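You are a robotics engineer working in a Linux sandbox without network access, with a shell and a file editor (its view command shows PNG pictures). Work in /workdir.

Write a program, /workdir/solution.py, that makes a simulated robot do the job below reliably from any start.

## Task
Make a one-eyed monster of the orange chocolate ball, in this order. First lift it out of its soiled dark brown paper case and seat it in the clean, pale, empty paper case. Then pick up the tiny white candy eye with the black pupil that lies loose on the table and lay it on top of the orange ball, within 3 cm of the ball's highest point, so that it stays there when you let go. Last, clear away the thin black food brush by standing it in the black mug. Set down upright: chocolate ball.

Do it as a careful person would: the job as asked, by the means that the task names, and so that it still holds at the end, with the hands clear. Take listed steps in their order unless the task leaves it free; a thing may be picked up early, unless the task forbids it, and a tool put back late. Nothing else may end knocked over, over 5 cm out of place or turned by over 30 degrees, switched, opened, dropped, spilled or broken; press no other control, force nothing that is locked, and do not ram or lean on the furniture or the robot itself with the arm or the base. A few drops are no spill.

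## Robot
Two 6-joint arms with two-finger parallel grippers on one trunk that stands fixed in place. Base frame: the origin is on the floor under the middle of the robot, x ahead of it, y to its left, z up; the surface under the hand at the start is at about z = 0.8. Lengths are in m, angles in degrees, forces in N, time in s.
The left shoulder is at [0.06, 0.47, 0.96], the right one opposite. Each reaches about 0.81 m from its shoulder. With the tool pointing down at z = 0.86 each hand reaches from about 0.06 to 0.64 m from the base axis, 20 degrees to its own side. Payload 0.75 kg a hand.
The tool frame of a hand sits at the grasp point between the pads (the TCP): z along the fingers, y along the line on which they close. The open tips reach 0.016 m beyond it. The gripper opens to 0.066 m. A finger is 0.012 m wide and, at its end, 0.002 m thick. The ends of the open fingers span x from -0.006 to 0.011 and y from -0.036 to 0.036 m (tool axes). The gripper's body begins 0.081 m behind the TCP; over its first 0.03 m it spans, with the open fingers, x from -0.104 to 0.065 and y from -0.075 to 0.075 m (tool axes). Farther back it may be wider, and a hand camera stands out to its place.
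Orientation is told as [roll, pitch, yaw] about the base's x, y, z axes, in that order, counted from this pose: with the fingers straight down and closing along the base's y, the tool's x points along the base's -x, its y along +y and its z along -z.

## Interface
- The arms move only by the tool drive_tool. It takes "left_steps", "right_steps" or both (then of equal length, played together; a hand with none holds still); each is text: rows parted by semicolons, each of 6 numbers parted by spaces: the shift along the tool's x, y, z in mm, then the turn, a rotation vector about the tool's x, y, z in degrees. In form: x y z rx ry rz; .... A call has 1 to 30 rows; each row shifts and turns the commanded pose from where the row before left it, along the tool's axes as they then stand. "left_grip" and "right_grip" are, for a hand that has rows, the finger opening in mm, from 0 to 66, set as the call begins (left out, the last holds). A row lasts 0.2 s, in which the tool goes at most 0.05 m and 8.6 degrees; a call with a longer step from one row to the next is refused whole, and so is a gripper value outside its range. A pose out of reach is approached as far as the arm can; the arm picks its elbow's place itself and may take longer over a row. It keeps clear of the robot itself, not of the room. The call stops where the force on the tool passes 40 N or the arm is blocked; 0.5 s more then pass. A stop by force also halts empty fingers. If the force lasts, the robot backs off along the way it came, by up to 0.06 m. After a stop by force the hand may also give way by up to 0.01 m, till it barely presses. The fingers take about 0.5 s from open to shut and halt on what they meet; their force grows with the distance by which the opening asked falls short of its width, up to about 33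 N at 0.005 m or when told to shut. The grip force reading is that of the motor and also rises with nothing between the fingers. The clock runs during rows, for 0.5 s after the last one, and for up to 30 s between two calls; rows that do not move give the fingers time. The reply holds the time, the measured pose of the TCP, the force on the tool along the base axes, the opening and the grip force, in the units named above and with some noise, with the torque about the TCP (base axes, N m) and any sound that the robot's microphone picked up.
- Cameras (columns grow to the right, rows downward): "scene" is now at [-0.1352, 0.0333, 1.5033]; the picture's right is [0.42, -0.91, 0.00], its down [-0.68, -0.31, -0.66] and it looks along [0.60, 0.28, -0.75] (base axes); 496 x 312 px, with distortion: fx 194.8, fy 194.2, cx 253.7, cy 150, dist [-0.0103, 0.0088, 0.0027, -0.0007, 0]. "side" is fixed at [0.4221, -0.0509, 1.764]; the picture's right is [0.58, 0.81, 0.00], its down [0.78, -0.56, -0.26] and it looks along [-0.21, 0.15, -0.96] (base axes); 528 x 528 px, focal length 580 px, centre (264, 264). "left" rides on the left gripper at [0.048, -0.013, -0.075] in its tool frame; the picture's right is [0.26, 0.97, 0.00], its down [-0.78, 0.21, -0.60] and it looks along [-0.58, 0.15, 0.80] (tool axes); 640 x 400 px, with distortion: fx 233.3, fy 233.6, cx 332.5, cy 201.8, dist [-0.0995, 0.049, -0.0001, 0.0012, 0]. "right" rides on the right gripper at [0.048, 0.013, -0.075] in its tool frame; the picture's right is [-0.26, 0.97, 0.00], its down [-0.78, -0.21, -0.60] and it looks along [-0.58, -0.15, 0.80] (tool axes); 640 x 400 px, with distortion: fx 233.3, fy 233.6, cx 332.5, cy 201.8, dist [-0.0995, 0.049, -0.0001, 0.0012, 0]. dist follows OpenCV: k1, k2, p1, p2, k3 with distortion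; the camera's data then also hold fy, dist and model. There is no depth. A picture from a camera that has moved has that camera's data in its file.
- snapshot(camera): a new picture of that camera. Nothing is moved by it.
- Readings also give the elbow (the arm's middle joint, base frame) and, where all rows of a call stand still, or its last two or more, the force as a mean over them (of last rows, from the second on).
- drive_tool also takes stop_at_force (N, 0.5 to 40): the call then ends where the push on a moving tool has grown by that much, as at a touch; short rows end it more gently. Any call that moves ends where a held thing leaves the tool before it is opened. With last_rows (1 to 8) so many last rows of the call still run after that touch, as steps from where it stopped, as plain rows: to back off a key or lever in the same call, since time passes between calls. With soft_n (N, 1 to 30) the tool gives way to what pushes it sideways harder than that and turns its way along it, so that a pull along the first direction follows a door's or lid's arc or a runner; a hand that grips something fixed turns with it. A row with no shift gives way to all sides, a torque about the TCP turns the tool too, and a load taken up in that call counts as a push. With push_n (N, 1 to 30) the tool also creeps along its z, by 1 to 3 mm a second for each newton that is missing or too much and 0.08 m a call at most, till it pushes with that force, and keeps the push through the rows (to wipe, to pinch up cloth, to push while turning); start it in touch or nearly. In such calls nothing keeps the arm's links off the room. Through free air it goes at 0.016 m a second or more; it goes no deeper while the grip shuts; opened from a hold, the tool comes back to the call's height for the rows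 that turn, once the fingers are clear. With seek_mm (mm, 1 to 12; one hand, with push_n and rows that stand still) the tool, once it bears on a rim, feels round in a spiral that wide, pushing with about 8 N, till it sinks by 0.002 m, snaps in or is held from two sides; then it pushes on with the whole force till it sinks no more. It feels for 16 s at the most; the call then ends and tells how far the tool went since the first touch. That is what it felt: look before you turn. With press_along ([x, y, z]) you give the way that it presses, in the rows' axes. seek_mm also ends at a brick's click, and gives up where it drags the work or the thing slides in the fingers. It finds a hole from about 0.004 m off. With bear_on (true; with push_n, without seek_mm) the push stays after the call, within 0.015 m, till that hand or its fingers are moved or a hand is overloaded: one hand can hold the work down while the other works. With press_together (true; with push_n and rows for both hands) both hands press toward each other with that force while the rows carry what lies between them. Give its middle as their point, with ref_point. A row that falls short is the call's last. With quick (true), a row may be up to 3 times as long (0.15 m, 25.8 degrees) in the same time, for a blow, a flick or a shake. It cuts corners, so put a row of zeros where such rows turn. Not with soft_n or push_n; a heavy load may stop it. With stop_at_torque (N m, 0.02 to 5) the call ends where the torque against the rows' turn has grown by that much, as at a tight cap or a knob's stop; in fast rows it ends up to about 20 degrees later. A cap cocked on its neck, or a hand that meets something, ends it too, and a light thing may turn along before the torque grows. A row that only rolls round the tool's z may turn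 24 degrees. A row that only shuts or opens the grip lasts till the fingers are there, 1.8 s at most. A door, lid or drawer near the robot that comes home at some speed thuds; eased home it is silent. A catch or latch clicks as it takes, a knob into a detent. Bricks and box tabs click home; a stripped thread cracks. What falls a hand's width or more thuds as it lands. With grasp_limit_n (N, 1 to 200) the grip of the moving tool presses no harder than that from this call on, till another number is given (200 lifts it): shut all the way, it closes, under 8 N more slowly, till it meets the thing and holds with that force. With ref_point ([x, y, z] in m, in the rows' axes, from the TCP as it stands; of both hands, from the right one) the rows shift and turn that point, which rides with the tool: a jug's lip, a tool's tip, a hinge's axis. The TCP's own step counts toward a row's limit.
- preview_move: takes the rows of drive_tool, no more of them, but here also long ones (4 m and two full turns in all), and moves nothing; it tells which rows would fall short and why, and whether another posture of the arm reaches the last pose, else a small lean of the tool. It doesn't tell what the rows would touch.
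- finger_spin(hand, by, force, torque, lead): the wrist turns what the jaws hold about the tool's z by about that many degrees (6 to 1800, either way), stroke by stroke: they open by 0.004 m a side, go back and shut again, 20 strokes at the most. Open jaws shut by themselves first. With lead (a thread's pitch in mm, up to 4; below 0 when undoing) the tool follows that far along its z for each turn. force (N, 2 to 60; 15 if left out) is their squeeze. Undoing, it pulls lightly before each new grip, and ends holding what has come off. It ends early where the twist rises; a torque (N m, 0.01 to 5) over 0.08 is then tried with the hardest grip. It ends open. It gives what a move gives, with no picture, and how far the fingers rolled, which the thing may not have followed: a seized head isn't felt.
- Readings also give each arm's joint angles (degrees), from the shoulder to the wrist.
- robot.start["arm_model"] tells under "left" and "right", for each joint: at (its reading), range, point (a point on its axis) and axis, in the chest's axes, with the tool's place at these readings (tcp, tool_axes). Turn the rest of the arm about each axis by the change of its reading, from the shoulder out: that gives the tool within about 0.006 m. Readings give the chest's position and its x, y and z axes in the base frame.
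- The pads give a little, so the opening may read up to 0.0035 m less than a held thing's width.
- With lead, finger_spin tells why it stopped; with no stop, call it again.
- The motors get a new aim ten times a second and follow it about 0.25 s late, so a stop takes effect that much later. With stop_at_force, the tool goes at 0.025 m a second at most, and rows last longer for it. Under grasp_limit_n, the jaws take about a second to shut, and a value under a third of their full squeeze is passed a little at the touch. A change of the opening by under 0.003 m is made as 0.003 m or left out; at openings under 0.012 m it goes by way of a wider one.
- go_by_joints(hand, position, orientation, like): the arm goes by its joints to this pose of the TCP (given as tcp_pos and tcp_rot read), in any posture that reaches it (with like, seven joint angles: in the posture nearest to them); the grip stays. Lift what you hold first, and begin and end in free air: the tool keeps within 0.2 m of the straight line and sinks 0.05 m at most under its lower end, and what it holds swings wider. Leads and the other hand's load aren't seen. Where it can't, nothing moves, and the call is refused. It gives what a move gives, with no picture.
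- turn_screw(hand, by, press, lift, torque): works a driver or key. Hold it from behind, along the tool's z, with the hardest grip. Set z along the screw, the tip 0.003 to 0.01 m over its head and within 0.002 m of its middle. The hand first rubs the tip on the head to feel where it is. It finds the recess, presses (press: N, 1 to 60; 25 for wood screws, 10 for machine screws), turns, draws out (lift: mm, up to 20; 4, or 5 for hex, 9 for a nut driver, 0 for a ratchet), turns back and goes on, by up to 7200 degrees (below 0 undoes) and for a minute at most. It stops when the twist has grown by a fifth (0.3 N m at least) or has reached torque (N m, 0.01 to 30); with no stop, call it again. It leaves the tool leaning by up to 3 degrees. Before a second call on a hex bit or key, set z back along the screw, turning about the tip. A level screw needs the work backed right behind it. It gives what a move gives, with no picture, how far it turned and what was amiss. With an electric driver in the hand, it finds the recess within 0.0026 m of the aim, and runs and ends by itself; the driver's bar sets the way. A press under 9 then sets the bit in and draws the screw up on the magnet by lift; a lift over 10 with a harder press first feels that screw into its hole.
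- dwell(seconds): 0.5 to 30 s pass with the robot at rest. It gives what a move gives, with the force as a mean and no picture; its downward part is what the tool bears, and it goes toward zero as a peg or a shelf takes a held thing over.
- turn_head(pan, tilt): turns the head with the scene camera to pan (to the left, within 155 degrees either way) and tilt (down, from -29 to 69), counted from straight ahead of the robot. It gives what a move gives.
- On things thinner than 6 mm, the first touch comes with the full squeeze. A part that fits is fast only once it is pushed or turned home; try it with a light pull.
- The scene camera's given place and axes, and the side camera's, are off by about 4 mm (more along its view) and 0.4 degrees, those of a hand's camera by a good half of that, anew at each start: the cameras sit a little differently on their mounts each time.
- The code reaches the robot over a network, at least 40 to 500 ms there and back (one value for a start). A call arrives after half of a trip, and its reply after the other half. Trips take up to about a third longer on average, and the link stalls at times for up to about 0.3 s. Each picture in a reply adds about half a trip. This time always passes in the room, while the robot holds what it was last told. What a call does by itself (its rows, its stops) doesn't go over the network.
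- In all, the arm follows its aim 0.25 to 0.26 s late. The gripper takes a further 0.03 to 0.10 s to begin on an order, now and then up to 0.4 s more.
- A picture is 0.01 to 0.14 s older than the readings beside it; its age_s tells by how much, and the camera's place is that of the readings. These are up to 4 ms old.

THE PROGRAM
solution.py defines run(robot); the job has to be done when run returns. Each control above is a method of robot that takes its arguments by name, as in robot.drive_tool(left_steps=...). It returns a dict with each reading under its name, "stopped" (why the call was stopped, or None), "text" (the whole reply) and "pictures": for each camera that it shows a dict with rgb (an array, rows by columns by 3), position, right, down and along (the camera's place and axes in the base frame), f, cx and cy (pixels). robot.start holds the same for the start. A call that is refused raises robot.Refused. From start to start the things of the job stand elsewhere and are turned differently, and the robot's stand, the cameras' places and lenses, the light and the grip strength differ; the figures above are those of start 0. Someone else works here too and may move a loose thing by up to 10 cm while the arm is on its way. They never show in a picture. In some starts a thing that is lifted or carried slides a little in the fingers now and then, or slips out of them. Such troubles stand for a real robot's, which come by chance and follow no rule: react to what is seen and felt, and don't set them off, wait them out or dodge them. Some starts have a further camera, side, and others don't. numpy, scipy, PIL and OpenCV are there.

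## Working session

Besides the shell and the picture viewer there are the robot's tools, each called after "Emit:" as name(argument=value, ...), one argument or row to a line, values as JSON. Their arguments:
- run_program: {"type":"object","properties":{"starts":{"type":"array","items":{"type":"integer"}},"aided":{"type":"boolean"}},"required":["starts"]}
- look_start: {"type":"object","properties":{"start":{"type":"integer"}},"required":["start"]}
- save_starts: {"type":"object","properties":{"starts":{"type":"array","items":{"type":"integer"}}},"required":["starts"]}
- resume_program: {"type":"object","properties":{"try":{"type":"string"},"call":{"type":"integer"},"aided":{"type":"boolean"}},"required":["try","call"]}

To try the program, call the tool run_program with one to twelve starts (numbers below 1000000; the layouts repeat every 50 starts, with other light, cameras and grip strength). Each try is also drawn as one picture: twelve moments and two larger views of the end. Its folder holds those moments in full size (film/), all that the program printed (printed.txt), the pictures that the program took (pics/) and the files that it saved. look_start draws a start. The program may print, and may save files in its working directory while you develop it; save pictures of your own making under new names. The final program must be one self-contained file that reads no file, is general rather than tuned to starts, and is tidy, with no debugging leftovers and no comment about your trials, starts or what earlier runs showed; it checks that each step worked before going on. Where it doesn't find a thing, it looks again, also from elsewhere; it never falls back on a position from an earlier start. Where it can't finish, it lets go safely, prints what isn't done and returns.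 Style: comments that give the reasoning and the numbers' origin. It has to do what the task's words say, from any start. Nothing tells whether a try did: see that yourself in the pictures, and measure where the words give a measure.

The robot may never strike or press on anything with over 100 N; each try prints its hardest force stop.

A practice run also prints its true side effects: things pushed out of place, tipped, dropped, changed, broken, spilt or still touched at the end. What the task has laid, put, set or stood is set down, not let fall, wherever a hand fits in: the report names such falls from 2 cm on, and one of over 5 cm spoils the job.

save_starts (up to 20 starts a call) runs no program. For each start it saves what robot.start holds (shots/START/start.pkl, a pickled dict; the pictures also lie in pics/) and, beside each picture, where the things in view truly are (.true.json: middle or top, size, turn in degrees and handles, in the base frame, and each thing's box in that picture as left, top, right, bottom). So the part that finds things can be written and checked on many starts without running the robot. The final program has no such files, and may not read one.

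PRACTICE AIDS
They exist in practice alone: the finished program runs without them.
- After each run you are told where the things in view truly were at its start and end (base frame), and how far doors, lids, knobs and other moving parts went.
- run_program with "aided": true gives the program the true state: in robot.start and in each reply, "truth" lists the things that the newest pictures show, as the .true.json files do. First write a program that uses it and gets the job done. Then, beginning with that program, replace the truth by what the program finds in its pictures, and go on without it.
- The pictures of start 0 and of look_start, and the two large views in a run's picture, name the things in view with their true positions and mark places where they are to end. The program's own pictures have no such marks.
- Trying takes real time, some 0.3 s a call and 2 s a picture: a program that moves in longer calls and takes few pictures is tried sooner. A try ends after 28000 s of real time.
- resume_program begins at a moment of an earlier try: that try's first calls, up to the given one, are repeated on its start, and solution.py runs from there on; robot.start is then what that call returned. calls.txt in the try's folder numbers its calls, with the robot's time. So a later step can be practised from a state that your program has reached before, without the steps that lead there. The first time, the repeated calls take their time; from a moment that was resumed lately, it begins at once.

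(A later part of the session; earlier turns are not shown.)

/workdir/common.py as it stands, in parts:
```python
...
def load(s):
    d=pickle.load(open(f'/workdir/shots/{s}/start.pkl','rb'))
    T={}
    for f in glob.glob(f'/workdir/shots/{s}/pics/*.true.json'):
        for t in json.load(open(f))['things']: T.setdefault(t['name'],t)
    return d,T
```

Emit:
run_program(
  starts=[0,1,2,3,4,5,6,7,8,9,10,11],
  aided=true,
)

```text
start 0: the program ran to its end; ended at 348 s after 194 calls; force stops 0; side effects: none; picture: runs/052_start0/film.png
truly, at the start (base frame, m): chocolate bomb middle [0.43, -0.09, 0.833], turned -90.0 degrees; paper case middle [0.421, 0.115, 0.814], turned 43.0 degrees; candy eye middle [0.28, 0.016, 0.802], turned 102.0 degrees; food brush middle [0.287, 0.038, 0.803], turned -180.0 degrees; mug middle [0.373, 0.266, 0.847], turned 5.0 degrees; soiled paper case middle [0.43, -0.09, 0.814], turned -90.0 degrees; skeleton hand ornament middle [0.648, 0.218, 0.821], turned -90.0 degrees; left eye of the bomb middle [0.655, 0.06, 0.866], turned -79.0 degrees; right eye of the bomb middle [0.663, 0.043, 0.866], turned -116.0 degrees; left table drawer middle [0.471, 0.37, 0.683], slid to 0.0 (shut 0.0, open 0.36); chocolate bomb with eyes middle [0.661, 0.053, 0.833], turned -90.0 degrees
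truly, at the end (base frame, m): chocolate bomb middle [0.418, 0.116, 0.833], turned -47.0 degrees; paper case middle [0.421, 0.115, 0.814], turned 43.0 degrees; candy eye middle [0.418, 0.116, 0.867], turned 151.0 degrees; food brush middle [0.36, 0.282, 0.873], turned -110.0 degrees; mug middle [0.373, 0.266, 0.847], turned 6.0 degrees; round piping nozzle middle [0.522, -0.394, 0.814], turned -4.0 degrees; round-tip piping bag middle [0.519, -0.488, 0.82]; soiled paper case middle [0.43, -0.09, 0.814], turned -90.0 degrees; grass piping nozzle middle [0.601, -0.394, 0.814], turned -177.0 degrees; candle remote middle [0.58, 0.57, 0.807], turned -90.0 degrees; grass-tip piping bag middle [0.602, -0.488, 0.821]; right table drawer middle [0.471, -0.27, 0.683], slid to 0.0 (shut 0.0, open 0.36); left table drawer middle [0.471, 0.37, 0.683], slid to 0.0 (shut 0.0, open 0.36); sponge middle [0.545, 0.72, 0.816]
truly, parts that move: left table drawer slides from 0 (shut) to 360 (open) mm: 0 at the start, 0 to 0 on the way, 0 at the end; right table drawer slides from 0 (shut) to 360 (open) mm: 0 at the start, 0 to 0 on the way, 0 at the end; remote off button slides from 0 (shut) to 2 (open) mm: -0 at the start, -0 to -0 on the way, -0 at the end; remote on button slides from 0 (shut) to 2 (open) mm: -0 at the start, -0 to -0 on the way, -0 at the end; string lights switch slides from -12 (shut) to 0 (open) mm: -0 at the start, -0 to -0 on the way, -0 at the end
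 87 Trouble: TEST drop
117 Trouble: TEST drop
193 All done.

start 1: the program ran to its end; ended at 4663 s after 1743 calls; force stops 15, the hardest at 40 N; side effects: none; picture: runs/052_start1/film.png
truly, at the start (base frame, m): chocolate bomb middle [0.48, -0.09, 0.833], turned -90.0 degrees; paper case middle [0.458, 0.07, 0.814], turned -174.0 degrees; candy eye middle [0.445, -0.008, 0.802], turned -169.0 degrees; food brush middle [0.322, 0.027, 0.803], turned -125.0 degrees; mug middle [0.464, 0.215, 0.847], turned 43.0 degrees; soiled paper case middle [0.48, -0.09, 0.814], turned -90.0 degrees
truly, at the end (base frame, m): chocolate bomb middle [0.464, 0.108, 0.833], turned -63.0 degrees; paper case middle [0.466, 0.111, 0.814], turned -178.0 degrees; candy eye middle [0.484, 0.156, 0.805], turned -127.0 degrees; food brush middle [0.322, 0.027, 0.803], turned -125.0 degrees; mug middle [0.464, 0.215, 0.847], turned 43.0 degrees; round piping nozzle middle [0.572, -0.394, 0.814], turned -4.0 degrees; round-tip piping bag middle [0.569, -0.488, 0.82]; soiled paper case middle [0.491, -0.119, 0.814], turned -86.0 degrees; candle remote middle [0.63, 0.57, 0.807], turned -90.0 degrees; grass piping nozzle middle [0.651, -0.394, 0.814], turned -177.0 degrees; left table drawer middle [0.521, 0.37, 0.683], slid to 0.0 (shut 0.0, open 0.36)
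truly, parts that move: right table drawer slides from 0 (shut) to 360 (open) mm: 0 at the start, 0 to 0 on the way, 0 at the end; left table drawer slides from 0 (shut) to 360 (open) mm: 0 at the start, 0 to 0 on the way, 0 at the end; remote off button slides from 0 (shut) to 2 (open) mm: -0 at the start, -0 to -0 on the way, -0 at the end; remote on button slides from 0 (shut) to 2 (open) mm: -0 at the start, -0 to -0 on the way, -0 at the end; string lights switch slides from -12 (shut) to 0 (open) mm: -0 at the start, -0 to -0 on the way, -0 at the end
ts []
1726 # blots [(np.float32(0.034354102), array([337., -91.])), (np.float32(0.033733677), array([353., -74.]))]
1728 # blots [(np.float32(0.048097327), array([590., 239.]))]
1734 # close [590. 239. 804.] []
1736 # blots []
1737 Trouble: the left arm was stopped: stopped in row 7 (left hand): the force on the tool passed its limit at 40 N (the readings are from after the stop); the commanded pose is now the measured one
1739 Trouble: the left arm was stopped: stopped in row 3 (left hand): the force on the tool passed its limit at 40 N (the readings are from after the stop); the commanded pose is now the measured one
1742 Not done: laying the eye on the ball; standing the brush in the mug

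start 2: the program ran to its end; ended at 466 s after 269 calls; force stops 0; side effects: none; picture: runs/052_start2/film.png
truly, at the start (base frame, m): chocolate bomb middle [0.48, -0.09, 0.833], turned -90.0 degrees; paper case middle [0.472, 0.062, 0.814], turned 48.0 degrees; candy eye middle [0.359, -0.075, 0.802], turned 108.0 degrees; food brush middle [0.388, 0.076, 0.803], turned -91.0 degrees; mug middle [0.443, 0.227, 0.847], turned -153.0 degrees; soiled paper case middle [0.48, -0.09, 0.814], turned -90.0 degrees
truly, at the end (base frame, m): chocolate bomb middle [0.504, 0.081, 0.833], turned -67.0 degrees; paper case middle [0.501, 0.08, 0.814], turned 50.0 degrees; candy eye middle [0.504, 0.084, 0.867], turned 57.0 degrees; food brush middle [0.472, 0.251, 0.875], turned -132.0 degrees; mug middle [0.443, 0.227, 0.847], turned -153.0 degrees; round piping nozzle middle [0.572, -0.394, 0.814], turned -4.0 degrees; round-tip piping bag middle [0.569, -0.488, 0.82]; soiled paper case middle [0.48, -0.09, 0.814], turned -90.0 degrees; grass piping nozzle middle [0.651, -0.394, 0.814], turned -177.0 degrees; candle remote middle [0.63, 0.57, 0.807], turned -90.0 degrees; left table drawer middle [0.521, 0.37, 0.683], slid to 0.0 (shut 0.0, open 0.36); right table drawer middle [0.521, -0.27, 0.683], slid to 0.0 (shut 0.0, open 0.36)
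truly, parts that move: right table drawer slides from 0 (shut) to 360 (open) mm: 0 at the start, 0 to 0 on the way, 0 at the end; left table drawer slides from 0 (shut) to 360 (open) mm: 0 at the start, 0 to 0 on the way, 0 at the end; remote on button slides from 0 (shut) to 2 (open) mm: -0 at the start, -0 to -0 on the way, -0 at the end; remote off button slides from 0 (shut) to 2 (open) mm: -0 at the start, -0 to -0 on the way, -0 at the end; string lights switch slides from -12 (shut) to 0 (open) mm: -0 at the start, -0 to -0 on the way, -0 at the end
 89 Trouble: TEST drop
129 Trouble: TEST drop
171 Trouble: the eye isn't where it was
268 All done.

start 3: the program ran to its end; ended at 391 s after 213 calls; force stops 0; side effects: none; picture: runs/052_start3/film.png
truly, at the start (base frame, m): chocolate bomb middle [0.43, -0.09, 0.833], turned -90.0 degrees; paper case middle [0.397, 0.07, 0.814], turned 30.0 degrees; candy eye middle [0.249, -0.105, 0.802], turned -56.0 degrees; food brush middle [0.318, 0.017, 0.803], turned -85.0 degrees; mug middle [0.38, 0.238, 0.847], turned -156.0 degrees; soiled paper case middle [0.43, -0.09, 0.814], turned -90.0 degrees; skeleton hand ornament middle [0.648, 0.218, 0.821], turned -90.0 degrees; chocolate bomb with eyes middle [0.661, 0.053, 0.833], turned -90.0 degrees
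truly, at the end (base frame, m): chocolate bomb middle [0.399, 0.07, 0.833], turned -78.0 degrees; paper case middle [0.397, 0.07, 0.814], turned 30.0 degrees; candy eye middle [0.397, 0.068, 0.867], turned -8.0 degrees; food brush middle [0.401, 0.266, 0.875], turned -108.0 degrees; mug middle [0.38, 0.238, 0.847], turned -156.0 degrees; round piping nozzle middle [0.522, -0.394, 0.814], turned -4.0 degrees; round-tip piping bag middle [0.519, -0.488, 0.82]; soiled paper case middle [0.43, -0.09, 0.814], turned -90.0 degrees; grass piping nozzle middle [0.601, -0.394, 0.814], turned -177.0 degrees; candle remote middle [0.58, 0.57, 0.807], turned -90.0 degrees; grass-tip piping bag middle [0.602, -0.488, 0.821]; left table drawer middle [0.471, 0.37, 0.683], slid to 0.0 (shut 0.0, open 0.36); right table drawer middle [0.471, -0.27, 0.683], slid to 0.0 (shut 0.0, open 0.36); sponge middle [0.545, 0.72, 0.816]
truly, parts that move: right table drawer slides from 0 (shut) to 360 (open) mm: 0 at the start, 0 to 0 on the way, 0 at the end; left table drawer slides from 0 (shut) to 360 (open) mm: 0 at the start, 0 to 0 on the way, 0 at the end; remote off button slides from 0 (shut) to 2 (open) mm: -0 at the start, -0 to -0 on the way, -0 at the end; remote on button slides from 0 (shut) to 2 (open) mm: -0 at the start, -0 to -0 on the way, -0 at the end; string lights switch slides from -12 (shut) to 0 (open) mm: -0 at the start, -0 to -0 on the way, -0 at the end
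 94 Trouble: TEST drop
134 Trouble: TEST drop
212 All done.

start 4: the program ran to its end; ended at 564 s after 261 calls; force stops 0; side effects: none; picture: runs/052_start4/film.png
truly, at the start (base frame, m): chocolate bomb middle [0.48, -0.09, 0.833], turned -90.0 degrees; paper case middle [0.449, 0.045, 0.814], turned -71.0 degrees; candy eye middle [0.323, -0.011, 0.802], turned -53.0 degrees; food brush middle [0.33, 0.2, 0.803], turned -142.0 degrees; mug middle [0.468, 0.299, 0.847], turned 113.0 degrees; soiled paper case middle [0.48, -0.09, 0.814], turned -90.0 degrees
truly, at the end (base frame, m): chocolate bomb middle [0.458, 0.045, 0.833], turned -77.0 degrees; paper case middle [0.46, 0.047, 0.814], turned -69.0 degrees; candy eye middle [0.458, 0.045, 0.867], turned 92.0 degrees; food brush middle [0.485, 0.3, 0.874], turned -116.0 degrees; mug middle [0.468, 0.299, 0.847], turned 113.0 degrees; round piping nozzle middle [0.572, -0.394, 0.814], turned -4.0 degrees; round-tip piping bag middle [0.569, -0.488, 0.82]; soiled paper case middle [0.48, -0.09, 0.814], turned -90.0 degrees; grass piping nozzle middle [0.651, -0.394, 0.814], turned -177.0 degrees; candle remote middle [0.63, 0.57, 0.807], turned -90.0 degrees; left table drawer middle [0.521, 0.37, 0.683], slid to 0.0 (shut 0.0, open 0.36); right table drawer middle [0.521, -0.27, 0.683], slid to 0.0 (shut 0.0, open 0.36); grass-tip piping bag middle [0.652, -0.488, 0.821]
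truly, parts that move: right table drawer slides from 0 (shut) to 360 (open) mm: 0 at the start, 0 to 0 on the way, 0 at the end; left table drawer slides from 0 (shut) to 360 (open) mm: 0 at the start, 0 to 0 on the way, 0 at the end; string lights switch slides from -12 (shut) to 0 (open) mm: -0 at the start, -0 to -0 on the way, -0 at the end; remote off button slides from 0 (shut) to 2 (open) mm: -0 at the start, -0 to -0 on the way, -0 at the end; remote on button slides from 0 (shut) to 2 (open) mm: -0 at the start, -0 to -0 on the way, -0 at the end
 84 Trouble: TEST drop
127 Trouble: TEST drop
170 Trouble: the eye isn't where it was
260 All done.

start 5: the program ran to its end; ended at 566 s after 273 calls; force stops 0; side effects: none; picture: runs/052_start5/film.png
truly, at the start (base frame, m): chocolate bomb middle [0.43, -0.09, 0.833], turned -90.0 degrees; paper case middle [0.424, 0.089, 0.814], turned -113.0 degrees; candy eye middle [0.278, -0.086, 0.802], turned -160.0 degrees; food brush middle [0.281, 0.181, 0.803], turned -78.0 degrees; mug middle [0.421, 0.244, 0.847], turned 59.0 degrees; soiled paper case middle [0.43, -0.09, 0.814], turned -90.0 degrees; left eye of the bomb middle [0.655, 0.06, 0.866], turned -79.0 degrees
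truly, at the end (base frame, m): chocolate bomb middle [0.438, 0.097, 0.833], turned -59.0 degrees; paper case middle [0.437, 0.097, 0.814], turned -113.0 degrees; candy eye middle [0.439, 0.096, 0.867], turned 105.0 degrees; food brush middle [0.418, 0.248, 0.875], turned -110.0 degrees; mug middle [0.421, 0.244, 0.847], turned 59.0 degrees; round piping nozzle middle [0.522, -0.394, 0.814], turned -4.0 degrees; round-tip piping bag middle [0.519, -0.488, 0.82]; soiled paper case middle [0.43, -0.09, 0.814], turned -90.0 degrees; grass piping nozzle middle [0.601, -0.394, 0.814], turned -177.0 degrees; candle remote middle [0.58, 0.57, 0.807], turned -90.0 degrees; grass-tip piping bag middle [0.602, -0.488, 0.821]; left table drawer middle [0.471, 0.37, 0.683], slid to 0.0 (shut 0.0, open 0.36); right table drawer middle [0.471, -0.27, 0.683], slid to 0.0 (shut 0.0, open 0.36); sponge middle [0.545, 0.72, 0.816]
truly, parts that move: right table drawer slides from 0 (shut) to 360 (open) mm: 0 at the start, 0 to 0 on the way, 0 at the end; left table drawer slides from 0 (shut) to 360 (open) mm: 0 at the start, 0 to 0 on the way, 0 at the end; remote off button slides from 0 (shut) to 2 (open) mm: -0 at the start, -0 to -0 on the way, -0 at the end; remote on button slides from 0 (shut) to 2 (open) mm: -0 at the start, -0 to -0 on the way, -0 at the end; string lights switch slides from -12 (shut) to 0 (open) mm: -0 at the start, -0 to -0 on the way, -0 at the end
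 92 Trouble: TEST drop
119 Trouble: the eye isn't where it was
147 Trouble: TEST drop
185 Trouble: the eye isn't where it was
272 All done.

start 6: the program ran to its end; ended at 1007 s after 427 calls; force stops 0; side effects: candy eye on the floor; picture: runs/052_start6/film.png
truly, at the start (base frame, m): chocolate bomb middle [0.48, -0.04, 0.833], turned -90.0 degrees; paper case middle [0.448, 0.076, 0.814], turned -179.0 degrees; candy eye middle [0.316, 0.109, 0.802], turned 76.0 degrees; food brush middle [0.354, 0.205, 0.803], turned -91.0 degrees; mug middle [0.478, 0.257, 0.847], turned -74.0 degrees; round-tip piping bag middle [0.569, -0.438, 0.82]; teaspoon middle [0.63, -0.62, 0.807], turned 0.0 degrees; soiled paper case middle [0.48, -0.04, 0.814], turned -90.0 degrees; grass-tip piping bag middle [0.652, -0.438, 0.821]; round piping nozzle middle [0.572, -0.344, 0.814], turned -4.0 degrees; left eye of the bomb middle [0.705, 0.11, 0.866], turned -79.0 degrees
truly, at the end (base frame, m): chocolate bomb middle [0.484, 0.066, 0.833], turned -85.0 degrees; paper case middle [0.483, 0.064, 0.814], turned 179.0 degrees; candy eye middle [0.017, 0.269, 0.002], turned -50.0 degrees; food brush middle [0.354, 0.205, 0.803], turned -91.0 degrees; mug middle [0.478, 0.257, 0.847], turned -74.0 degrees; round piping nozzle middle [0.572, -0.344, 0.814], turned -4.0 degrees; round-tip piping bag middle [0.569, -0.438, 0.82]; grass piping nozzle middle [0.651, -0.344, 0.814], turned -177.0 degrees; soiled paper case middle [0.507, -0.062, 0.814], turned -84.0 degrees; grass-tip piping bag middle [0.652, -0.438, 0.821]; remote off button middle [0.616, 0.62, 0.815], slid to -0.0 (shut 0.0, open 0.002); left table drawer middle [0.521,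 0.42, 0.683], slid to 0.0 (shut 0.0, open 0.36)
truly, parts that move: remote off button slides from 0 (shut) to 2 (open) mm: -0 at the start, -0 to -0 on the way, -0 at the end; left table drawer slides from 0 (shut) to 360 (open) mm: 0 at the start, 0 to 0 on the way, 0 at the end; right table drawer slides from 0 (shut) to 360 (open) mm: 0 at the start, 0 to 0 on the way, 0 at the end; remote on button slides from 0 (shut) to 2 (open) mm: -0 at the start, -0 to -0 on the way, -0 at the end; string lights switch slides from -12 (shut) to 0 (open) mm: -0 at the start, -0 to -0 on the way, -0 at the end
 85 Trouble: TEST drop
224 Giving up: the eye is nowhere to be seen
423 Giving up: the eye is nowhere to be seen
426 Not done: laying the eye on the ball; standing the brush in the mug

start 7: the program ran to its end; ended at 460 s after 229 calls; force stops 0; side effects: none; picture: runs/052_start7/film.png
truly, at the start (base frame, m): chocolate bomb middle [0.43, -0.09, 0.833], turned -90.0 degrees; paper case middle [0.395, 0.032, 0.814], turned -3.0 degrees; candy eye middle [0.281, 0.002, 0.802], turned 89.0 degrees; food brush middle [0.269, 0.118, 0.803], turned 59.0 degrees; mug middle [0.424, 0.298, 0.847], turned -175.0 degrees; soiled paper case middle [0.43, -0.09, 0.814], turned -90.0 degrees
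truly, at the end (base frame, m): chocolate bomb middle [0.393, 0.031, 0.833], turned -79.0 degrees; paper case middle [0.395, 0.032, 0.814], turned -3.0 degrees; candy eye middle [0.396, 0.03, 0.867], turned 121.0 degrees; food brush middle [0.443, 0.313, 0.869], turned -99.0 degrees; mug middle [0.424, 0.298, 0.847], turned -175.0 degrees; round piping nozzle middle [0.522, -0.394, 0.814], turned -4.0 degrees; round-tip piping bag middle [0.519, -0.488, 0.82]; soiled paper case middle [0.43, -0.09, 0.814], turned -90.0 degrees; remote off button middle [0.566, 0.57, 0.815], slid to -0.0 (shut 0.0, open 0.002); grass piping nozzle middle [0.601, -0.394, 0.814], turned -177.0 degrees; candle remote middle [0.58, 0.57, 0.807], turned -90.0 degrees; grass-tip piping bag middle [0.602, -0.488, 0.821]; right table drawer middle [0.471, -0.27, 0.683], slid to 0.0 (shut 0.0, open 0.36); left table drawer middle [0.471, 0.37, 0.683], slid to 0.0 (shut 0.0, open 0.36); sponge middle [0.545, 0.72, 0.816]
truly, parts that move: right table drawer slides from 0 (shut) to 360 (open) mm: 0 at the start, 0 to 0 on the way, 0 at the end; remote off button slides from 0 (shut) to 2 (open) mm: -0 at the start, -0 to -0 on the way, -0 at the end; remote on button slides from 0 (shut) to 2 (open) mm: -0 at the start, -0 to -0 on the way, -0 at the end; left table drawer slides from 0 (shut) to 360 (open) mm: 0 at the start, 0 to 0 on the way, 0 at the end; string lights switch slides from -12 (shut) to 0 (open) mm: -0 at the start, -0 to -0 on the way, -0 at the end
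113 Trouble: TEST drop
144 Trouble: TEST drop
228 All done.

start 8: the program ran to its end; ended at 392 s after 214 calls; force stops 0; side effects: none; picture: runs/052_start8/film.png
truly, at the start (base frame, m): chocolate bomb middle [0.43, -0.14, 0.833], turned -90.0 degrees; paper case middle [0.397, -0.017, 0.814], turned -96.0 degrees; candy eye middle [0.299, -0.144, 0.802], turned 12.0 degrees; food brush middle [0.287, -0.022, 0.803], turned -106.0 degrees; mug middle [0.403, 0.171, 0.847], turned -98.0 degrees; soiled paper case middle [0.43, -0.14, 0.814], turned -90.0 degrees; round piping nozzle middle [0.522, -0.444, 0.814], turned -4.0 degrees; short flameless candle middle [0.698, -0.238, 0.875], turned -50.0 degrees; right table drawer middle [0.471, -0.32, 0.683], slid to 0.0 (shut 0.0, open 0.36); grass piping nozzle middle [0.601, -0.444, 0.814], turned -177.0 degrees; round-tip piping bag middle [0.519, -0.538, 0.82]; right eye of the bomb middle [0.663, -0.007, 0.866], turned -116.0 degrees; left eye of the bomb middle [0.655, 0.01, 0.866], turned -79.0 degrees
truly, at the end (base frame, m): chocolate bomb middle [0.403, -0.008, 0.833], turned -77.0 degrees; paper case middle [0.404, -0.006, 0.814], turned -95.0 degrees; candy eye middle [0.402, -0.007, 0.867], turned 130.0 degrees; food brush middle [0.414, 0.207, 0.875], turned -118.0 degrees; mug middle [0.403, 0.171, 0.847], turned -98.0 degrees; round piping nozzle middle [0.522, -0.444, 0.814], turned -4.0 degrees; soiled paper case middle [0.43, -0.14, 0.814], turned -90.0 degrees; round-tip piping bag middle [0.519, -0.538, 0.82]; candle remote middle [0.58, 0.52, 0.807], turned -90.0 degrees; grass piping nozzle middle [0.601, -0.444, 0.814], turned -177.0 degrees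; sponge middle [0.545, 0.67, 0.816]; right table drawer middle [0.471, -0.32, 0.683], slid to 0.0 (shut 0.0, open 0.36); grass-tip piping bag middle [0.602, -0.538, 0.821]; left table drawer middle [0.471, 0.32, 0.683], slid to 0.0 (shut 0.0, open 0.36)
truly, parts that move: right table drawer slides from 0 (shut) to 360 (open) mm: 0 at the start, 0 to 0 on the way, 0 at the end; remote on button slides from 0 (shut) to 2 (open) mm: -0 at the start, -0 to -0 on the way, -0 at the end; left table drawer slides from 0 (shut) to 360 (open) mm: 0 at the start, 0 to 0 on the way, 0 at the end; remote off button slides from 0 (shut) to 2 (open) mm: -0 at the start, -0 to -0 on the way, -0 at the end; dial turns from 0 (shut) to 355 (open) degrees: 0 at the start, 0 to 0 on the way, 0 at the end; string lights switch slides from -12 (shut) to 0 (open) mm: -0 at the start, -0 to -0 on the way, -0 at the end
 86 Trouble: TEST drop
128 Trouble: TEST drop
213 All done.

start 9: the program ran to its end; ended at 384 s after 202 calls; force stops 0; side effects: none; picture: runs/052_start9/film.png
truly, at the start (base frame, m): chocolate bomb middle [0.43, -0.09, 0.833], turned -90.0 degrees; paper case middle [0.407, 0.074, 0.814], turned -72.0 degrees; candy eye middle [0.244, -0.076, 0.802], turned -97.0 degrees; food brush middle [0.293, 0.12, 0.803], turned -127.0 degrees; mug middle [0.331, 0.291, 0.847], turned 86.0 degrees; soiled paper case middle [0.43, -0.09, 0.814], turned -90.0 degrees; left eye of the bomb middle [0.655, 0.06, 0.866], turned -79.0 degrees
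truly, at the end (base frame, m): chocolate bomb middle [0.407, 0.074, 0.833], turned -78.0 degrees; paper case middle [0.407, 0.074, 0.814], turned -72.0 degrees; candy eye middle [0.408, 0.075, 0.867], turned 166.0 degrees; food brush middle [0.327, 0.285, 0.869], turned 90.0 degrees; mug middle [0.331, 0.291, 0.847], turned 86.0 degrees; round piping nozzle middle [0.522, -0.394, 0.814], turned -4.0 degrees; round-tip piping bag middle [0.519, -0.488, 0.82]; soiled paper case middle [0.43, -0.09, 0.814], turned -90.0 degrees; grass piping nozzle middle [0.601, -0.394, 0.814], turned -177.0 degrees; candle remote middle [0.58, 0.57, 0.807], turned -90.0 degrees; grass-tip piping bag middle [0.602, -0.488, 0.821]; right table drawer middle [0.471, -0.27, 0.683], slid to 0.0 (shut 0.0, open 0.36); left table drawer middle [0.471, 0.37, 0.683], slid to 0.0 (shut 0.0, open 0.36); sponge middle [0.545, 0.72, 0.816]
truly, parts that move: right table drawer slides from 0 (shut) to 360 (open) mm: 0 at the start, 0 to 0 on the way, 0 at the end; left table drawer slides from 0 (shut) to 360 (open) mm: 0 at the start, 0 to 0 on the way, 0 at the end; remote off button slides from 0 (shut) to 2 (open) mm: -0 at the start, -0 to -0 on the way, -0 at the end; remote on button slides from 0 (shut) to 2 (open) mm: -0 at the start, -0 to -0 on the way, -0 at the end; string lights switch slides from -12 (shut) to 0 (open) mm: -0 at the start, -0 to -0 on the way, -0 at the end
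 86 Trouble: TEST drop
120 Trouble: TEST drop
201 All done.

start 10: the program ran to its end; ended at 368 s after 208 calls; force stops 0; side effects: none; picture: runs/052_start10/film.png
truly, at the start (base frame, m): chocolate bomb middle [0.43, -0.09, 0.833], turned -90.0 degrees; paper case middle [0.427, 0.068, 0.814], turned -154.0 degrees; candy eye middle [0.273, 0.009, 0.802], turned 160.0 degrees; food brush middle [0.269, 0.141, 0.803], turned 131.0 degrees; mug middle [0.356, 0.293, 0.847], turned -178.0 degrees; soiled paper case middle [0.43, -0.09, 0.814], turned -90.0 degrees; skeleton hand ornament middle [0.648, 0.218, 0.821], turned -90.0 degrees; left eye of the bomb middle [0.655, 0.06, 0.866], turned -79.0 degrees; left table drawer middle [0.471, 0.37, 0.683], slid to 0.0 (shut 0.0, open 0.36); chocolate bomb with eyes middle [0.661, 0.053, 0.833], turned -90.0 degrees
truly, at the end (base frame, m): chocolate bomb middle [0.446, 0.068, 0.833], turned -82.0 degrees; paper case middle [0.445, 0.069, 0.814], turned -156.0 degrees; candy eye middle [0.443, 0.071, 0.867], turned -115.0 degrees; food brush middle [0.387, 0.276, 0.875], turned 121.0 degrees; mug middle [0.356, 0.293, 0.847], turned -178.0 degrees; round piping nozzle middle [0.522, -0.394, 0.814], turned -4.0 degrees; round-tip piping bag middle [0.519, -0.488, 0.82]; soiled paper case middle [0.43, -0.09, 0.814], turned -90.0 degrees; grass piping nozzle middle [0.601, -0.394, 0.814], turned -177.0 degrees; candle remote middle [0.58, 0.57, 0.807], turned -90.0 degrees; grass-tip piping bag middle [0.602, -0.488, 0.821]; right table drawer middle [0.471, -0.27, 0.683], slid to 0.0 (shut 0.0, open 0.36); left table drawer middle [0.471, 0.37, 0.683], slid to 0.0 (shut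 0.0, open 0.36); sponge middle [0.545, 0.72, 0.816]
truly, parts that move: left table drawer slides from 0 (shut) to 360 (open) mm: 0 at the start, 0 to 0 on the way, 0 at the end; right table drawer slides from 0 (shut) to 360 (open) mm: 0 at the start, 0 to 0 on the way, 0 at the end; remote off button slides from 0 (shut) to 2 (open) mm: -0 at the start, -0 to -0 on the way, -0 at the end; remote on button slides from 0 (shut) to 2 (open) mm: -0 at the start, -0 to -0 on the way, -0 at the end; string lights switch slides from -12 (shut) to 0 (open) mm: -0 at the start, -0 to -0 on the way, -0 at the end
 86 Trouble: TEST drop
125 Trouble: TEST drop
207 All done.

start 11: the program ran to its end; ended at 389 s after 195 calls; force stops 0; side effects: none; picture: runs/052_start11/film.png
truly, at the start (base frame, m): chocolate bomb middle [0.48, -0.04, 0.833], turned -90.0 degrees; paper case middle [0.439, 0.071, 0.814], turned -55.0 degrees; food brush middle [0.349, 0.226, 0.803], turned 48.0 degrees; mug middle [0.484, 0.306, 0.847], turned 76.0 degrees; soiled paper case middle [0.48, -0.04, 0.814], turned -90.0 degrees
truly, at the end (base frame, m): chocolate bomb middle [0.437, 0.07, 0.833], turned -81.0 degrees; paper case middle [0.439, 0.071, 0.814], turned -55.0 degrees; candy eye middle [0.439, 0.067, 0.867], turned 30.0 degrees; food brush middle [0.484, 0.309, 0.874], turned -103.0 degrees; mug middle [0.484, 0.306, 0.847], turned 76.0 degrees; round piping nozzle middle [0.572, -0.344, 0.814], turned -4.0 degrees; round-tip piping bag middle [0.569, -0.438, 0.82]; grass piping nozzle middle [0.651, -0.344, 0.814], turned -177.0 degrees; grass-tip piping bag middle [0.652, -0.438, 0.821]; soiled paper case middle [0.48, -0.04,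 0.814], turned -90.0 degrees; remote off button middle [0.616, 0.62, 0.815], slid to -0.0 (shut 0.0, open 0.002); left table drawer middle [0.521, 0.42, 0.683], slid to 0.0 (shut 0.0, open 0.36)
truly, parts that move: remote off button slides from 0 (shut) to 2 (open) mm: -0 at the start, -0 to -0 on the way, -0 at the end; left table drawer slides from 0 (shut) to 360 (open) mm: 0 at the start, 0 to 0 on the way, 0 at the end; right table drawer slides from 0 (shut) to 360 (open) mm: 0 at the start, 0 to 0 on the way, 0 at the end; remote on button slides from 0 (shut) to 2 (open) mm: -0 at the start, -0 to -0 on the way, -0 at the end
 82 Trouble: TEST drop
122 Trouble: TEST drop
194 All done.
```

```bash
cd /workdir && grep -v '^ *[0-9]* #' runs/052_start1/out.txt | cut -c1-110 | head -50; grep "# close" runs/052_start1/out.txt | cut -c1-120 | head -30
```

```text
 94 Trouble: TEST drop
254 Giving up: the eye is nowhere to be seen
299 Trouble: the clean case has moved
426 Trouble: the eye isn't where it was
465 Trouble: TEST drop
585 Trouble: the left arm was stopped: stopped in row 8 (left hand): the force on the tool passed its limit at
683 Trouble: the left arm was stopped: stopped in row 4 (left hand): the force on the tool passed its limit at
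685 Trouble: the left arm was stopped: stopped in row 3 (left hand): the force on the tool passed its limit at
795 Trouble: the left arm was stopped: stopped in row 3 (left hand): the force on the tool passed its limit at
797 Trouble: the left arm was stopped: stopped in row 3 (left hand): the force on the tool passed its limit at
833 Trouble: the left arm was stopped: stopped in row 4 (left hand): the force on the tool passed its limit at
943 Trouble: the left arm was stopped: stopped in row 4 (left hand): the force on the tool passed its limit at
1049 Trouble: the left arm was stopped: stopped in row 6 (left hand): the force on the tool passed its limit a
1161 Trouble: the left arm was stopped: stopped in row 3 (left hand): the force on the tool passed its limit a
1281 Trouble: the left arm was stopped: stopped in row 4 (left hand): the force on the tool passed its limit a
1403 Trouble: the left arm was stopped: stopped in row 3 (left hand): the force on the tool passed its limit a
1499 Trouble: the left arm was stopped: stopped in row 6 (left hand): the force on the tool passed its limit a
1611 Trouble: the left arm was stopped: stopped in row 3 (left hand): the force on the tool passed its limit a
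1737 Trouble: the left arm was stopped: stopped in row 7 (left hand): the force on the tool passed its limit a
1739 Trouble: the left arm was stopped: stopped in row 3 (left hand): the force on the tool passed its limit a
1742 Not done: laying the eye on the ball; standing the brush in the mug
122 # close [462.  26. 804.] [461.  26. 804. 463.  25. 804. 458.  25. 804.]
156 # close [523. 266. 804.] []
208 # close [590. 241. 804.] []
384 # close [529. 259. 804.] [525. 251. 804.]
394 # close [448. 142. 804.] []
406 # close [590. 240. 804.] []
508 # close [534. 272. 804.] []
518 # close [590. 240. 804.] []
554 # close [590. 243. 804.] []
726 # close [519. 247. 804.] [514. 239. 804.]
734 # close [590. 239. 804.] []
832 # close [590. 238. 804.] [590. 240. 804.]
866 # close [488. 157. 804.] []
882 # close [590. 242. 804.] []
1046 # close [590. 240. 804.] []
1078 # close [489. 158. 804.] []
1130 # close [591. 241. 804.] []
1202 # close [529. 258. 804.] [526. 250. 804.]
1244 # close [590. 242. 804.] []
1276 # close [588. 279. 804.] []
1326 # close [534. 272. 804.] []
1336 # close [590. 239. 804.] [590. 241. 804.]
1400 # close [591. 241. 804.] []
1539 # close [529. 258. 804.] [528. 255. 804.]
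1548 # close [591. 239. 804.] []
1652 # close [523. 266. 804.] []
1660 # close [590. 240. 804.] []
1670 # close [529. 283. 804.] []
1734 # close [590. 239. 804.] []
```

```bash
cd /workdir && python - <<'EOF'
import pickle,numpy as np
start,log=pickle.load(open('/workdir/runs/052_start1/log.pkl','rb'))
last={}
for n,(nm,kw,r) in enumerate(log,1):
    if not isinstance(r,dict): continue
    for t in r.get('truth',[]):
        if t['name'] in ('paper case','candy eye','mug') and t['centre'][0]<0.7 and n>90:
            c=t['centre']
            if t['name'] not in last or max(abs(a-b) for a,b in zip(c,last[t['name']]))>0.004: print(t['name'],n,c,t['tilt']); last[t['name']]=c
    if r.get('stopped') and 'force' in r['stopped']:
        print('STOP',n,r['left_tcp_pos'],r['left_tcp_rot'],r['left_joint angles'],r['left_contact_force'], 'from', [x[2]['left_tcp_pos'] for x in log[n-3:n-1] if 'left_tcp_pos' in x[2]][-1])
EOF
awk '$1>=94 && $1<=140' runs/052_start1/out.txt | cut -c1-150 | grep -v "blots \[\]"
```

```text
paper case 91 [0.456, 0.067, 0.814] 0
candy eye 91 [0.442, -0.005, 0.802] 0
mug 91 [0.464, 0.215, 0.847] 0
candy eye 92 [0.444, 0.034, 0.874] 10
candy eye 93 [0.458, 0.023, 0.805] 103
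paper case 225 [0.459, 0.081, 0.814] 0
paper case 298 [0.465, 0.112, 0.814] 0
candy eye 463 [0.473, 0.075, 0.878] 104
candy eye 464 [0.484, 0.156, 0.805] 103
STOP 585 [0.4637, 0.0818, 0.9332] [1.8, -5.7, 47.9] [45.8, 50.1, 0.0, 35.1, -5.5, 96.9, 93.2] [-7.3, 8.1, -3.3] from [0.4569, 0.0819, 0.9064]
STOP 683 [0.4566, 0.0831, 0.9224] [-1.5, -11.4, 76.8] [47.9, 51.5, 0.0, 35.1, -10.2, 98.6, 123.5] [-24.0, 27.0, -6.0] from [0.4549, 0.0824, 0.9048]
STOP 685 [0.4574, 0.0872, 0.9359] [-2.3, -10.5, 76.2] [47.6, 48.8, 0.0, 37.5, -10.1, 97.5, 122.5] [-23.4, 25.4, -7.6] from [0.4567, 0.0829, 0.9223]
STOP 795 [0.4556, 0.0805, 0.9205] [-1.5, -11.4, 77.0] [48.2, 51.9, 0.0, 34.6, -10.2, 98.7, 123.9] [-2.3, 4.2, 3.6] from [0.4548, 0.082, 0.9045]
STOP 797 [0.4569, 0.0861, 0.9343] [-2.1, -10.4, 75.7] [47.6, 48.9, 0.0, 37.6, -9.9, 97.3, 122.2] [-22.5, 25.5, -6.8] from [0.4554, 0.0804, 0.9202]
STOP 833 [0.5721, 0.2447, 0.9231] [-0.9, -12.3, 76.2] [28.1, 49.0, 0.0, 39.8, -12.1, 93.3, 103.7] [-30.2, 15.3, -6.2] from [0.5731, 0.2475, 0.9087]
STOP 943 [0.4561, 0.0794, 0.9278] [-2.1, -10.5, 76.3] [48.1, 51.0, 0.0, 35.0, -9.9, 98.2, 123.1] [-0.1, 0.1, 2.9] from [0.4544, 0.0817, 0.9058]
STOP 1049 [0.4626, 0.0778, 0.9331] [-0.4, -9.3, 60.2] [47.4, 51.2, 0.0, 33.3, -9.0, 97.8, 106.5] [-4.4, 6.8, -2.6] from [0.4566, 0.0807, 0.9052]
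STOP 1161 [0.4564, 0.0806, 0.9265] [-1.8, -10.9, 76.6] [48.1, 51.4, 0.0, 34.4, -10.1, 98.7, 123.3] [-8.7, 11.4, -1.4] from [0.4552, 0.0826, 0.9036]
STOP 1281 [0.4558, 0.0811, 0.9299] [-1.7, -10.4, 75.4] [47.9, 50.4, 0.0, 35.5, -9.7, 98.2, 122.1] [6.3, -5.4, 5.7] from [0.4544, 0.0817, 0.9055]
STOP 1403 [0.4553, 0.0804, 0.9251] [-2.1, -10.8, 77.1] [48.1, 50.7, 0.0, 36.0, -10.0, 97.7, 124.1] [2.2, -2.1, 3.5] from [0.454, 0.0813, 0.9051]
STOP 1499 [0.4612, 0.0797, 0.9345] [-0.2, -9.3, 60.9] [47.4, 50.5, 0.0, 34.3, -8.9, 97.8, 107.2] [-9.9, 12.3, -4.0] from [0.4549, 0.0813, 0.9073]
STOP 1611 [0.4528, 0.0818, 0.9205] [-1.6, -11.2, 76.7] [48.3, 50.4, 0.0, 37.5, -10.1, 97.1, 124.0] [7.3, -6.9, 7.8] from [0.4528, 0.0818, 0.9056]
STOP 1737 [0.4606, 0.0764, 0.9371] [0.6, -8.1, 53.9] [47.3, 50.7, 0.0, 33.3, -7.9, 98.0, 100.2] [-22.0, 24.6, -6.6] from [0.4546, 0.0797, 0.9096]
STOP 1739 [0.4615, 0.0784, 0.9497] [-0.7, -7.9, 53.2] [47.1, 48.7, 0.0, 34.8, -7.9, 97.2, 99.3] [-23.4, 24.9, -8.6] from [0.46, 0.0755, 0.9378]
 94 Trouble: TEST drop
102 # sight ball [array([ 0.21, -1.44,  0.14]), array([ 0.21, -1.44,  0.12]), array([ 0.22, -1.43,  0.16])]
102 # eye on ball 0.028796107 [-9.84 -6.01 34.11]
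104 # sight ball [array([ 0.38, -0.65,  0.05]), array([ 0.38, -0.65,  0.08]), array([ 0.38, -0.65,  0.07])]
104 # eye on ball 0.025862217 [-2.95  2.95 35.76]
107 # sight ball [array([-1.35,  0.78, -0.07]), array([-1.34,  0.76, -0.07]), array([-1.35,  0.76, -0.06])]
107 # eye on ball 0.039322883 [  1.05 -13.81  33.23]
109 # blots [(np.float32(0.07347426), array([462.,  26.]))]
113 # blots [(np.float32(0.038598273), array([459.,  26.]))]
122 # close [462.  26. 804.] [461.  26. 804. 463.  25. 804. 458.  25. 804.]
135 # blots [(np.float32(0.035235673), array([ 576., -116.]))]
138 # blots [(np.float32(0.10577842), array([587., 278.])), (np.float32(0.056370422), array([553., 262.])), (np.float32(0.0333508), array([564., 268.]
```

```bash
cd /workdir && grep -n "straight" src/*.py | cut -c1-140; sed -n '/def send/,/def jump/p' src/d_arm.py; grep -l "force on the tool passed" runs/0[3-5]*/out.txt
```

```text
src/b_const.py:78:    """Tool axes with the jaws level and the fingers leaning from straight down toward yaw."""
src/c_view.py:52:        """The image as seen from straight above on a grid of points, and where it is valid."""
src/d_arm.py:35:        self.straight = angle_about(self.axes[2], self.fore, self.upper)
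src/d_arm.py:63:        q[2] = self.straight + np.arccos(bend)
src/d_arm.py:121:        """How far the joints are from their stops and from a stretched elbow or a straight wrist.
src/d_arm.py:128:                   q[2] - self.chain.straight - np.radians(14), q[4] - np.radians(12))
src/d_arm.py:196:        """Joint waypoints for a straight move of the fingertips, step apart."""
src/d_arm.py:205:                raise Trouble("the %s arm can't go straight there" % self.side)
src/d_arm.py:210:        """Move straight; with within, correct until the fingertips are that near."""
src/d_arm.py:253:        """Waypoints straight up, or by the shoulder alone if the wrist is at a stop."""
src/f4_brush.py:46:    """Thin, straight, black things on the table as (length seen, both ends), the longest first."""
src/g_room.py:113:            bend = min(bend, q[2] - arm.chain.straight)
src/h_work.py:70:            # A ball that slips out rolls on as the hand went, so it is carried straight and slowly.
    def send(self, aims, **options):
        """Play joint aims as rows of drive_tool, which allows 30 rows of 50 mm and 8.6 degrees."""
        rows, aim = [], self.aim
        tcp, tool = self.chain.pose(aim)
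        for goal in aims:
            end, end_tool = self.chain.pose(goal)
            parts = int(max(np.linalg.norm(end - tcp) / 0.045,
                            np.linalg.norm(rotvec(tool.T @ end_tool)) / np.radians(7.8))) + 1
            for q in np.linspace(aim, goal, parts + 1)[1:]:
                end, end_tool = self.chain.pose(q)
                row = np.r_[tool.T @ (end - tcp) * 1000, np.degrees(rotvec(tool.T @ end_tool))]
                rows.append((" ".join("%.4f" % value for value in row), q))
                tcp, tool = end, end_tool
            aim = goal
        for first in range(0, len(rows), 30):
            part = rows[first:first + 30]
            reply = self.robot.drive_tool(
                **{self.side + "_steps": "; ".join(text for text, _ in part)}, **options)
            self.take(reply)
            self.aim = part[-1][1].copy()
            if reply["stopped"]:
                self.aim = self.q.copy()
                raise Trouble("the %s arm was stopped: %s" % (self.side, reply["stopped"]))

    def band(self, q):
        return BAND + SAG * apart(self.chain.walk(q)[2][4], self.chain.shoulder) + self.learnt

    def follow(self, path, free=True):
        """Go along joint waypoints, one a row, with each joint's aim led by its friction band.

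        With free false the hand may touch something, so nothing is learnt about the bands.
        """
        last, lead, aims = self.q, self.aim - self.q, []
        way = np.zeros(6, int)
        for q in path:
            # A step that moves the tips by under 0.5 mm isn't worth crossing a band for.
            moving = np.abs(q - last) * LEVERS > 0.0005
            way = np.where(moving, np.sign(q - last), way).astype(int)
            lead = np.choose(way + 1, [self.band(q)[0], lead, self.band(q)[1]])
            if not aims:
                aims.append(last + lead)    # take up the slack first, so that all start together
            last = np.where(moving, q, last)
            aims.append(last + lead)
        self.send(aims + aims[-1:] * 2)     # two still rows let the joints come to rest
        if free:
            miss = np.clip(last - self.q, -np.radians(1), np.radians(1))
            self.learnt += LEARNING * miss * [way < 0, way > 0]

    def line(self, tip, tool, step, start=None):
        """Joint waypoints for a straight move of the fingertips, step apart."""
        here, now = self.pose(start)
        turn = rotvec(tool @ now.T)
        count = int(max(np.linalg.norm(tip - here) / step, np.linalg.norm(turn) / np.radians(6))) + 1
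        path = []
        for part in np.arange(1, count + 1) / count:
            turned = rot(turn * part) @ now
            q = self.chain.solve(here + (tip - here) * part - turned @ self.tip, turned)
            if q is None or self.leeway(q - self.offsets) < -np.radians(3.5):
                raise Trouble("the %s arm can't go straight there" % self.side)
            path.append(q - self.offsets)
        return path

    def slide(self, tip, tool=None, step=0.012, within=None, free=True):
        """Move straight; with within, correct until the fingertips are that near."""
        tool = self.pose()[1] if tool is None else tool
        self.follow(self.line(tip, tool, step), free)
        for _ in range(3 if within else 0):
            if np.linalg.norm(self.pose()[0] - tip) < within:
                break
            self.follow(self.line(tip, tool, step), free)

    def lower(self, tip, tool, past=0.012, touch=0.0018):
        """Go down to 4 mm above tip, then 2 mm at a time to past below it; True if held up before.

        With its joints on their bands' edges the hand follows such a step to 0.5 mm, so a lag of
        2 mm is a touch, of 2 to 3 N. Higher up than expected, it may be slack and has to be greater.
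        """
        self.slide(tip + 0.004 * UP, tool, step=0.004, free=False)
        aim, lag = None, 0.0
        for _ in range(16):
            here, now = self.pose()
            step = min(here[2] - tip[2] + past, 0.002)
            if step < 0.0005:
                break
            change = self.line(here - step * UP, now, 1)[-1] - self.q
            if aim is None:     # the joints that do most of the work have their slack taken up
                edges = self.q + self.band(self.q)
                aim = np.where(np.abs(change) * LEVERS < step / 2, self.aim, np.where(
                    change > 0, np.maximum(self.aim, edges[1]), np.minimum(self.aim, edges[0])))
            aim = aim + change
            self.send([aim] * 3)
            z = self.pose()[0][2]
            lag = 0.0 if here[2] - z > 0.7 * step else lag + step - max(here[2] - z, 0)
            print("# touch", 1000 * (self.pose()[0] - tip), 1000 * lag)  # DEV
            if here[2] - z < step / 2 and lag > touch + np.clip(z - tip[2] - 0.001, 0, 0.003):
                # Ease off to 1 mm: else the fingers would drag, or sink when they let go.
                self.send([aim - change * (lag - 0.001) / step] * 2)
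                return True
        return False

    def raised(self, q, z):
        """These joints, with the arm lifted at the shoulder until the tips are about at z."""
        tip = self.pose(q)[0]
        return q - np.eye(6)[1] * max(z - tip[2], 0) / apart(tip, self.chain.shoulder)

    def upward(self, height):
        """Waypoints straight up, or by the shoulder alone if the wrist is at a stop."""
        tip, tool = self.pose()
        try:
            return self.line(tip + height * UP, tool, 0.006)
        except Trouble:
            return [self.raised(self.q, tip[2] + height)]

    def rise(self, height):
        """Go up slowly and without learning: the fingers may be touching something."""
        self.follow(self.upward(height), free=False)

    def grip(self, mm, newtons=200):
        """Set the opening, and wait until the jaws stand still."""
        self.mm = mm
        self.send([self.aim] * 4, **{self.side + "_grip": mm, "grasp_limit_n": newtons})
        for _ in range(5):
            before = self.opening
            if abs(before - mm / 1000) < 0.001:
                break
            self.send([self.aim] * 2)
            if abs(self.opening - before) < 0.0003:
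                break

    # ------------------------------------------------------------ the hand camera

    def mount(self, view, q):
        tip, tool = self.pose(q)
        view.place, view.axes = tip + tool @ self.lens_place, tool @ self.lens_axes

    def look(self):
        view = View(self.robot.snapshot(camera=self.side)["pictures"][self.side])
        view.arm, view.q, view.opening = self, self.q.copy(), self.opening
        self.mount(view, self.q)
        self.mask_fingers(view)
        self.view = view
        return view

    def mask_links(self, view):
        """Blank out the arm in the head's picture: its links are 60 mm thick, its hand 110 mm."""
        _, shoulder, elbow, _, wrist, _ = self.chain.walk(self.q + self.offsets)[2]
        tip, tool = self.pose()
        for first, last, radius in ((shoulder, elbow, 0.03), (elbow, wrist, 0.03),
                                    (wrist, tip - 0.05 * tool[:, 2], 0.055)):
            for point in np.linspace(first, last, 14):
                view.hide(point, radius)

    def mask_fingers(self, view):
        """Blank out the fingers, as far back as the camera sees them."""
        tip, tool = self.pose(view.q)
        view.free[:] = 1
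        for corners in finger_corners(view.opening, (0.0, 0.08)):
            edges = np.linspace(corners[:, None], corners[None], 9).reshape(-1, 3)
            pixels = np.clip(view.pixels(tip + edges @ tool.T), -2000, 2000)
            cv2.fillConvexPoly(view.free, cv2.convexHull(pixels.astype(np.int32)), 0)
        view.free = cv2.erode(view.free, disc(4))


runs/043_start133/out.txt
runs/052_start1/out.txt
```

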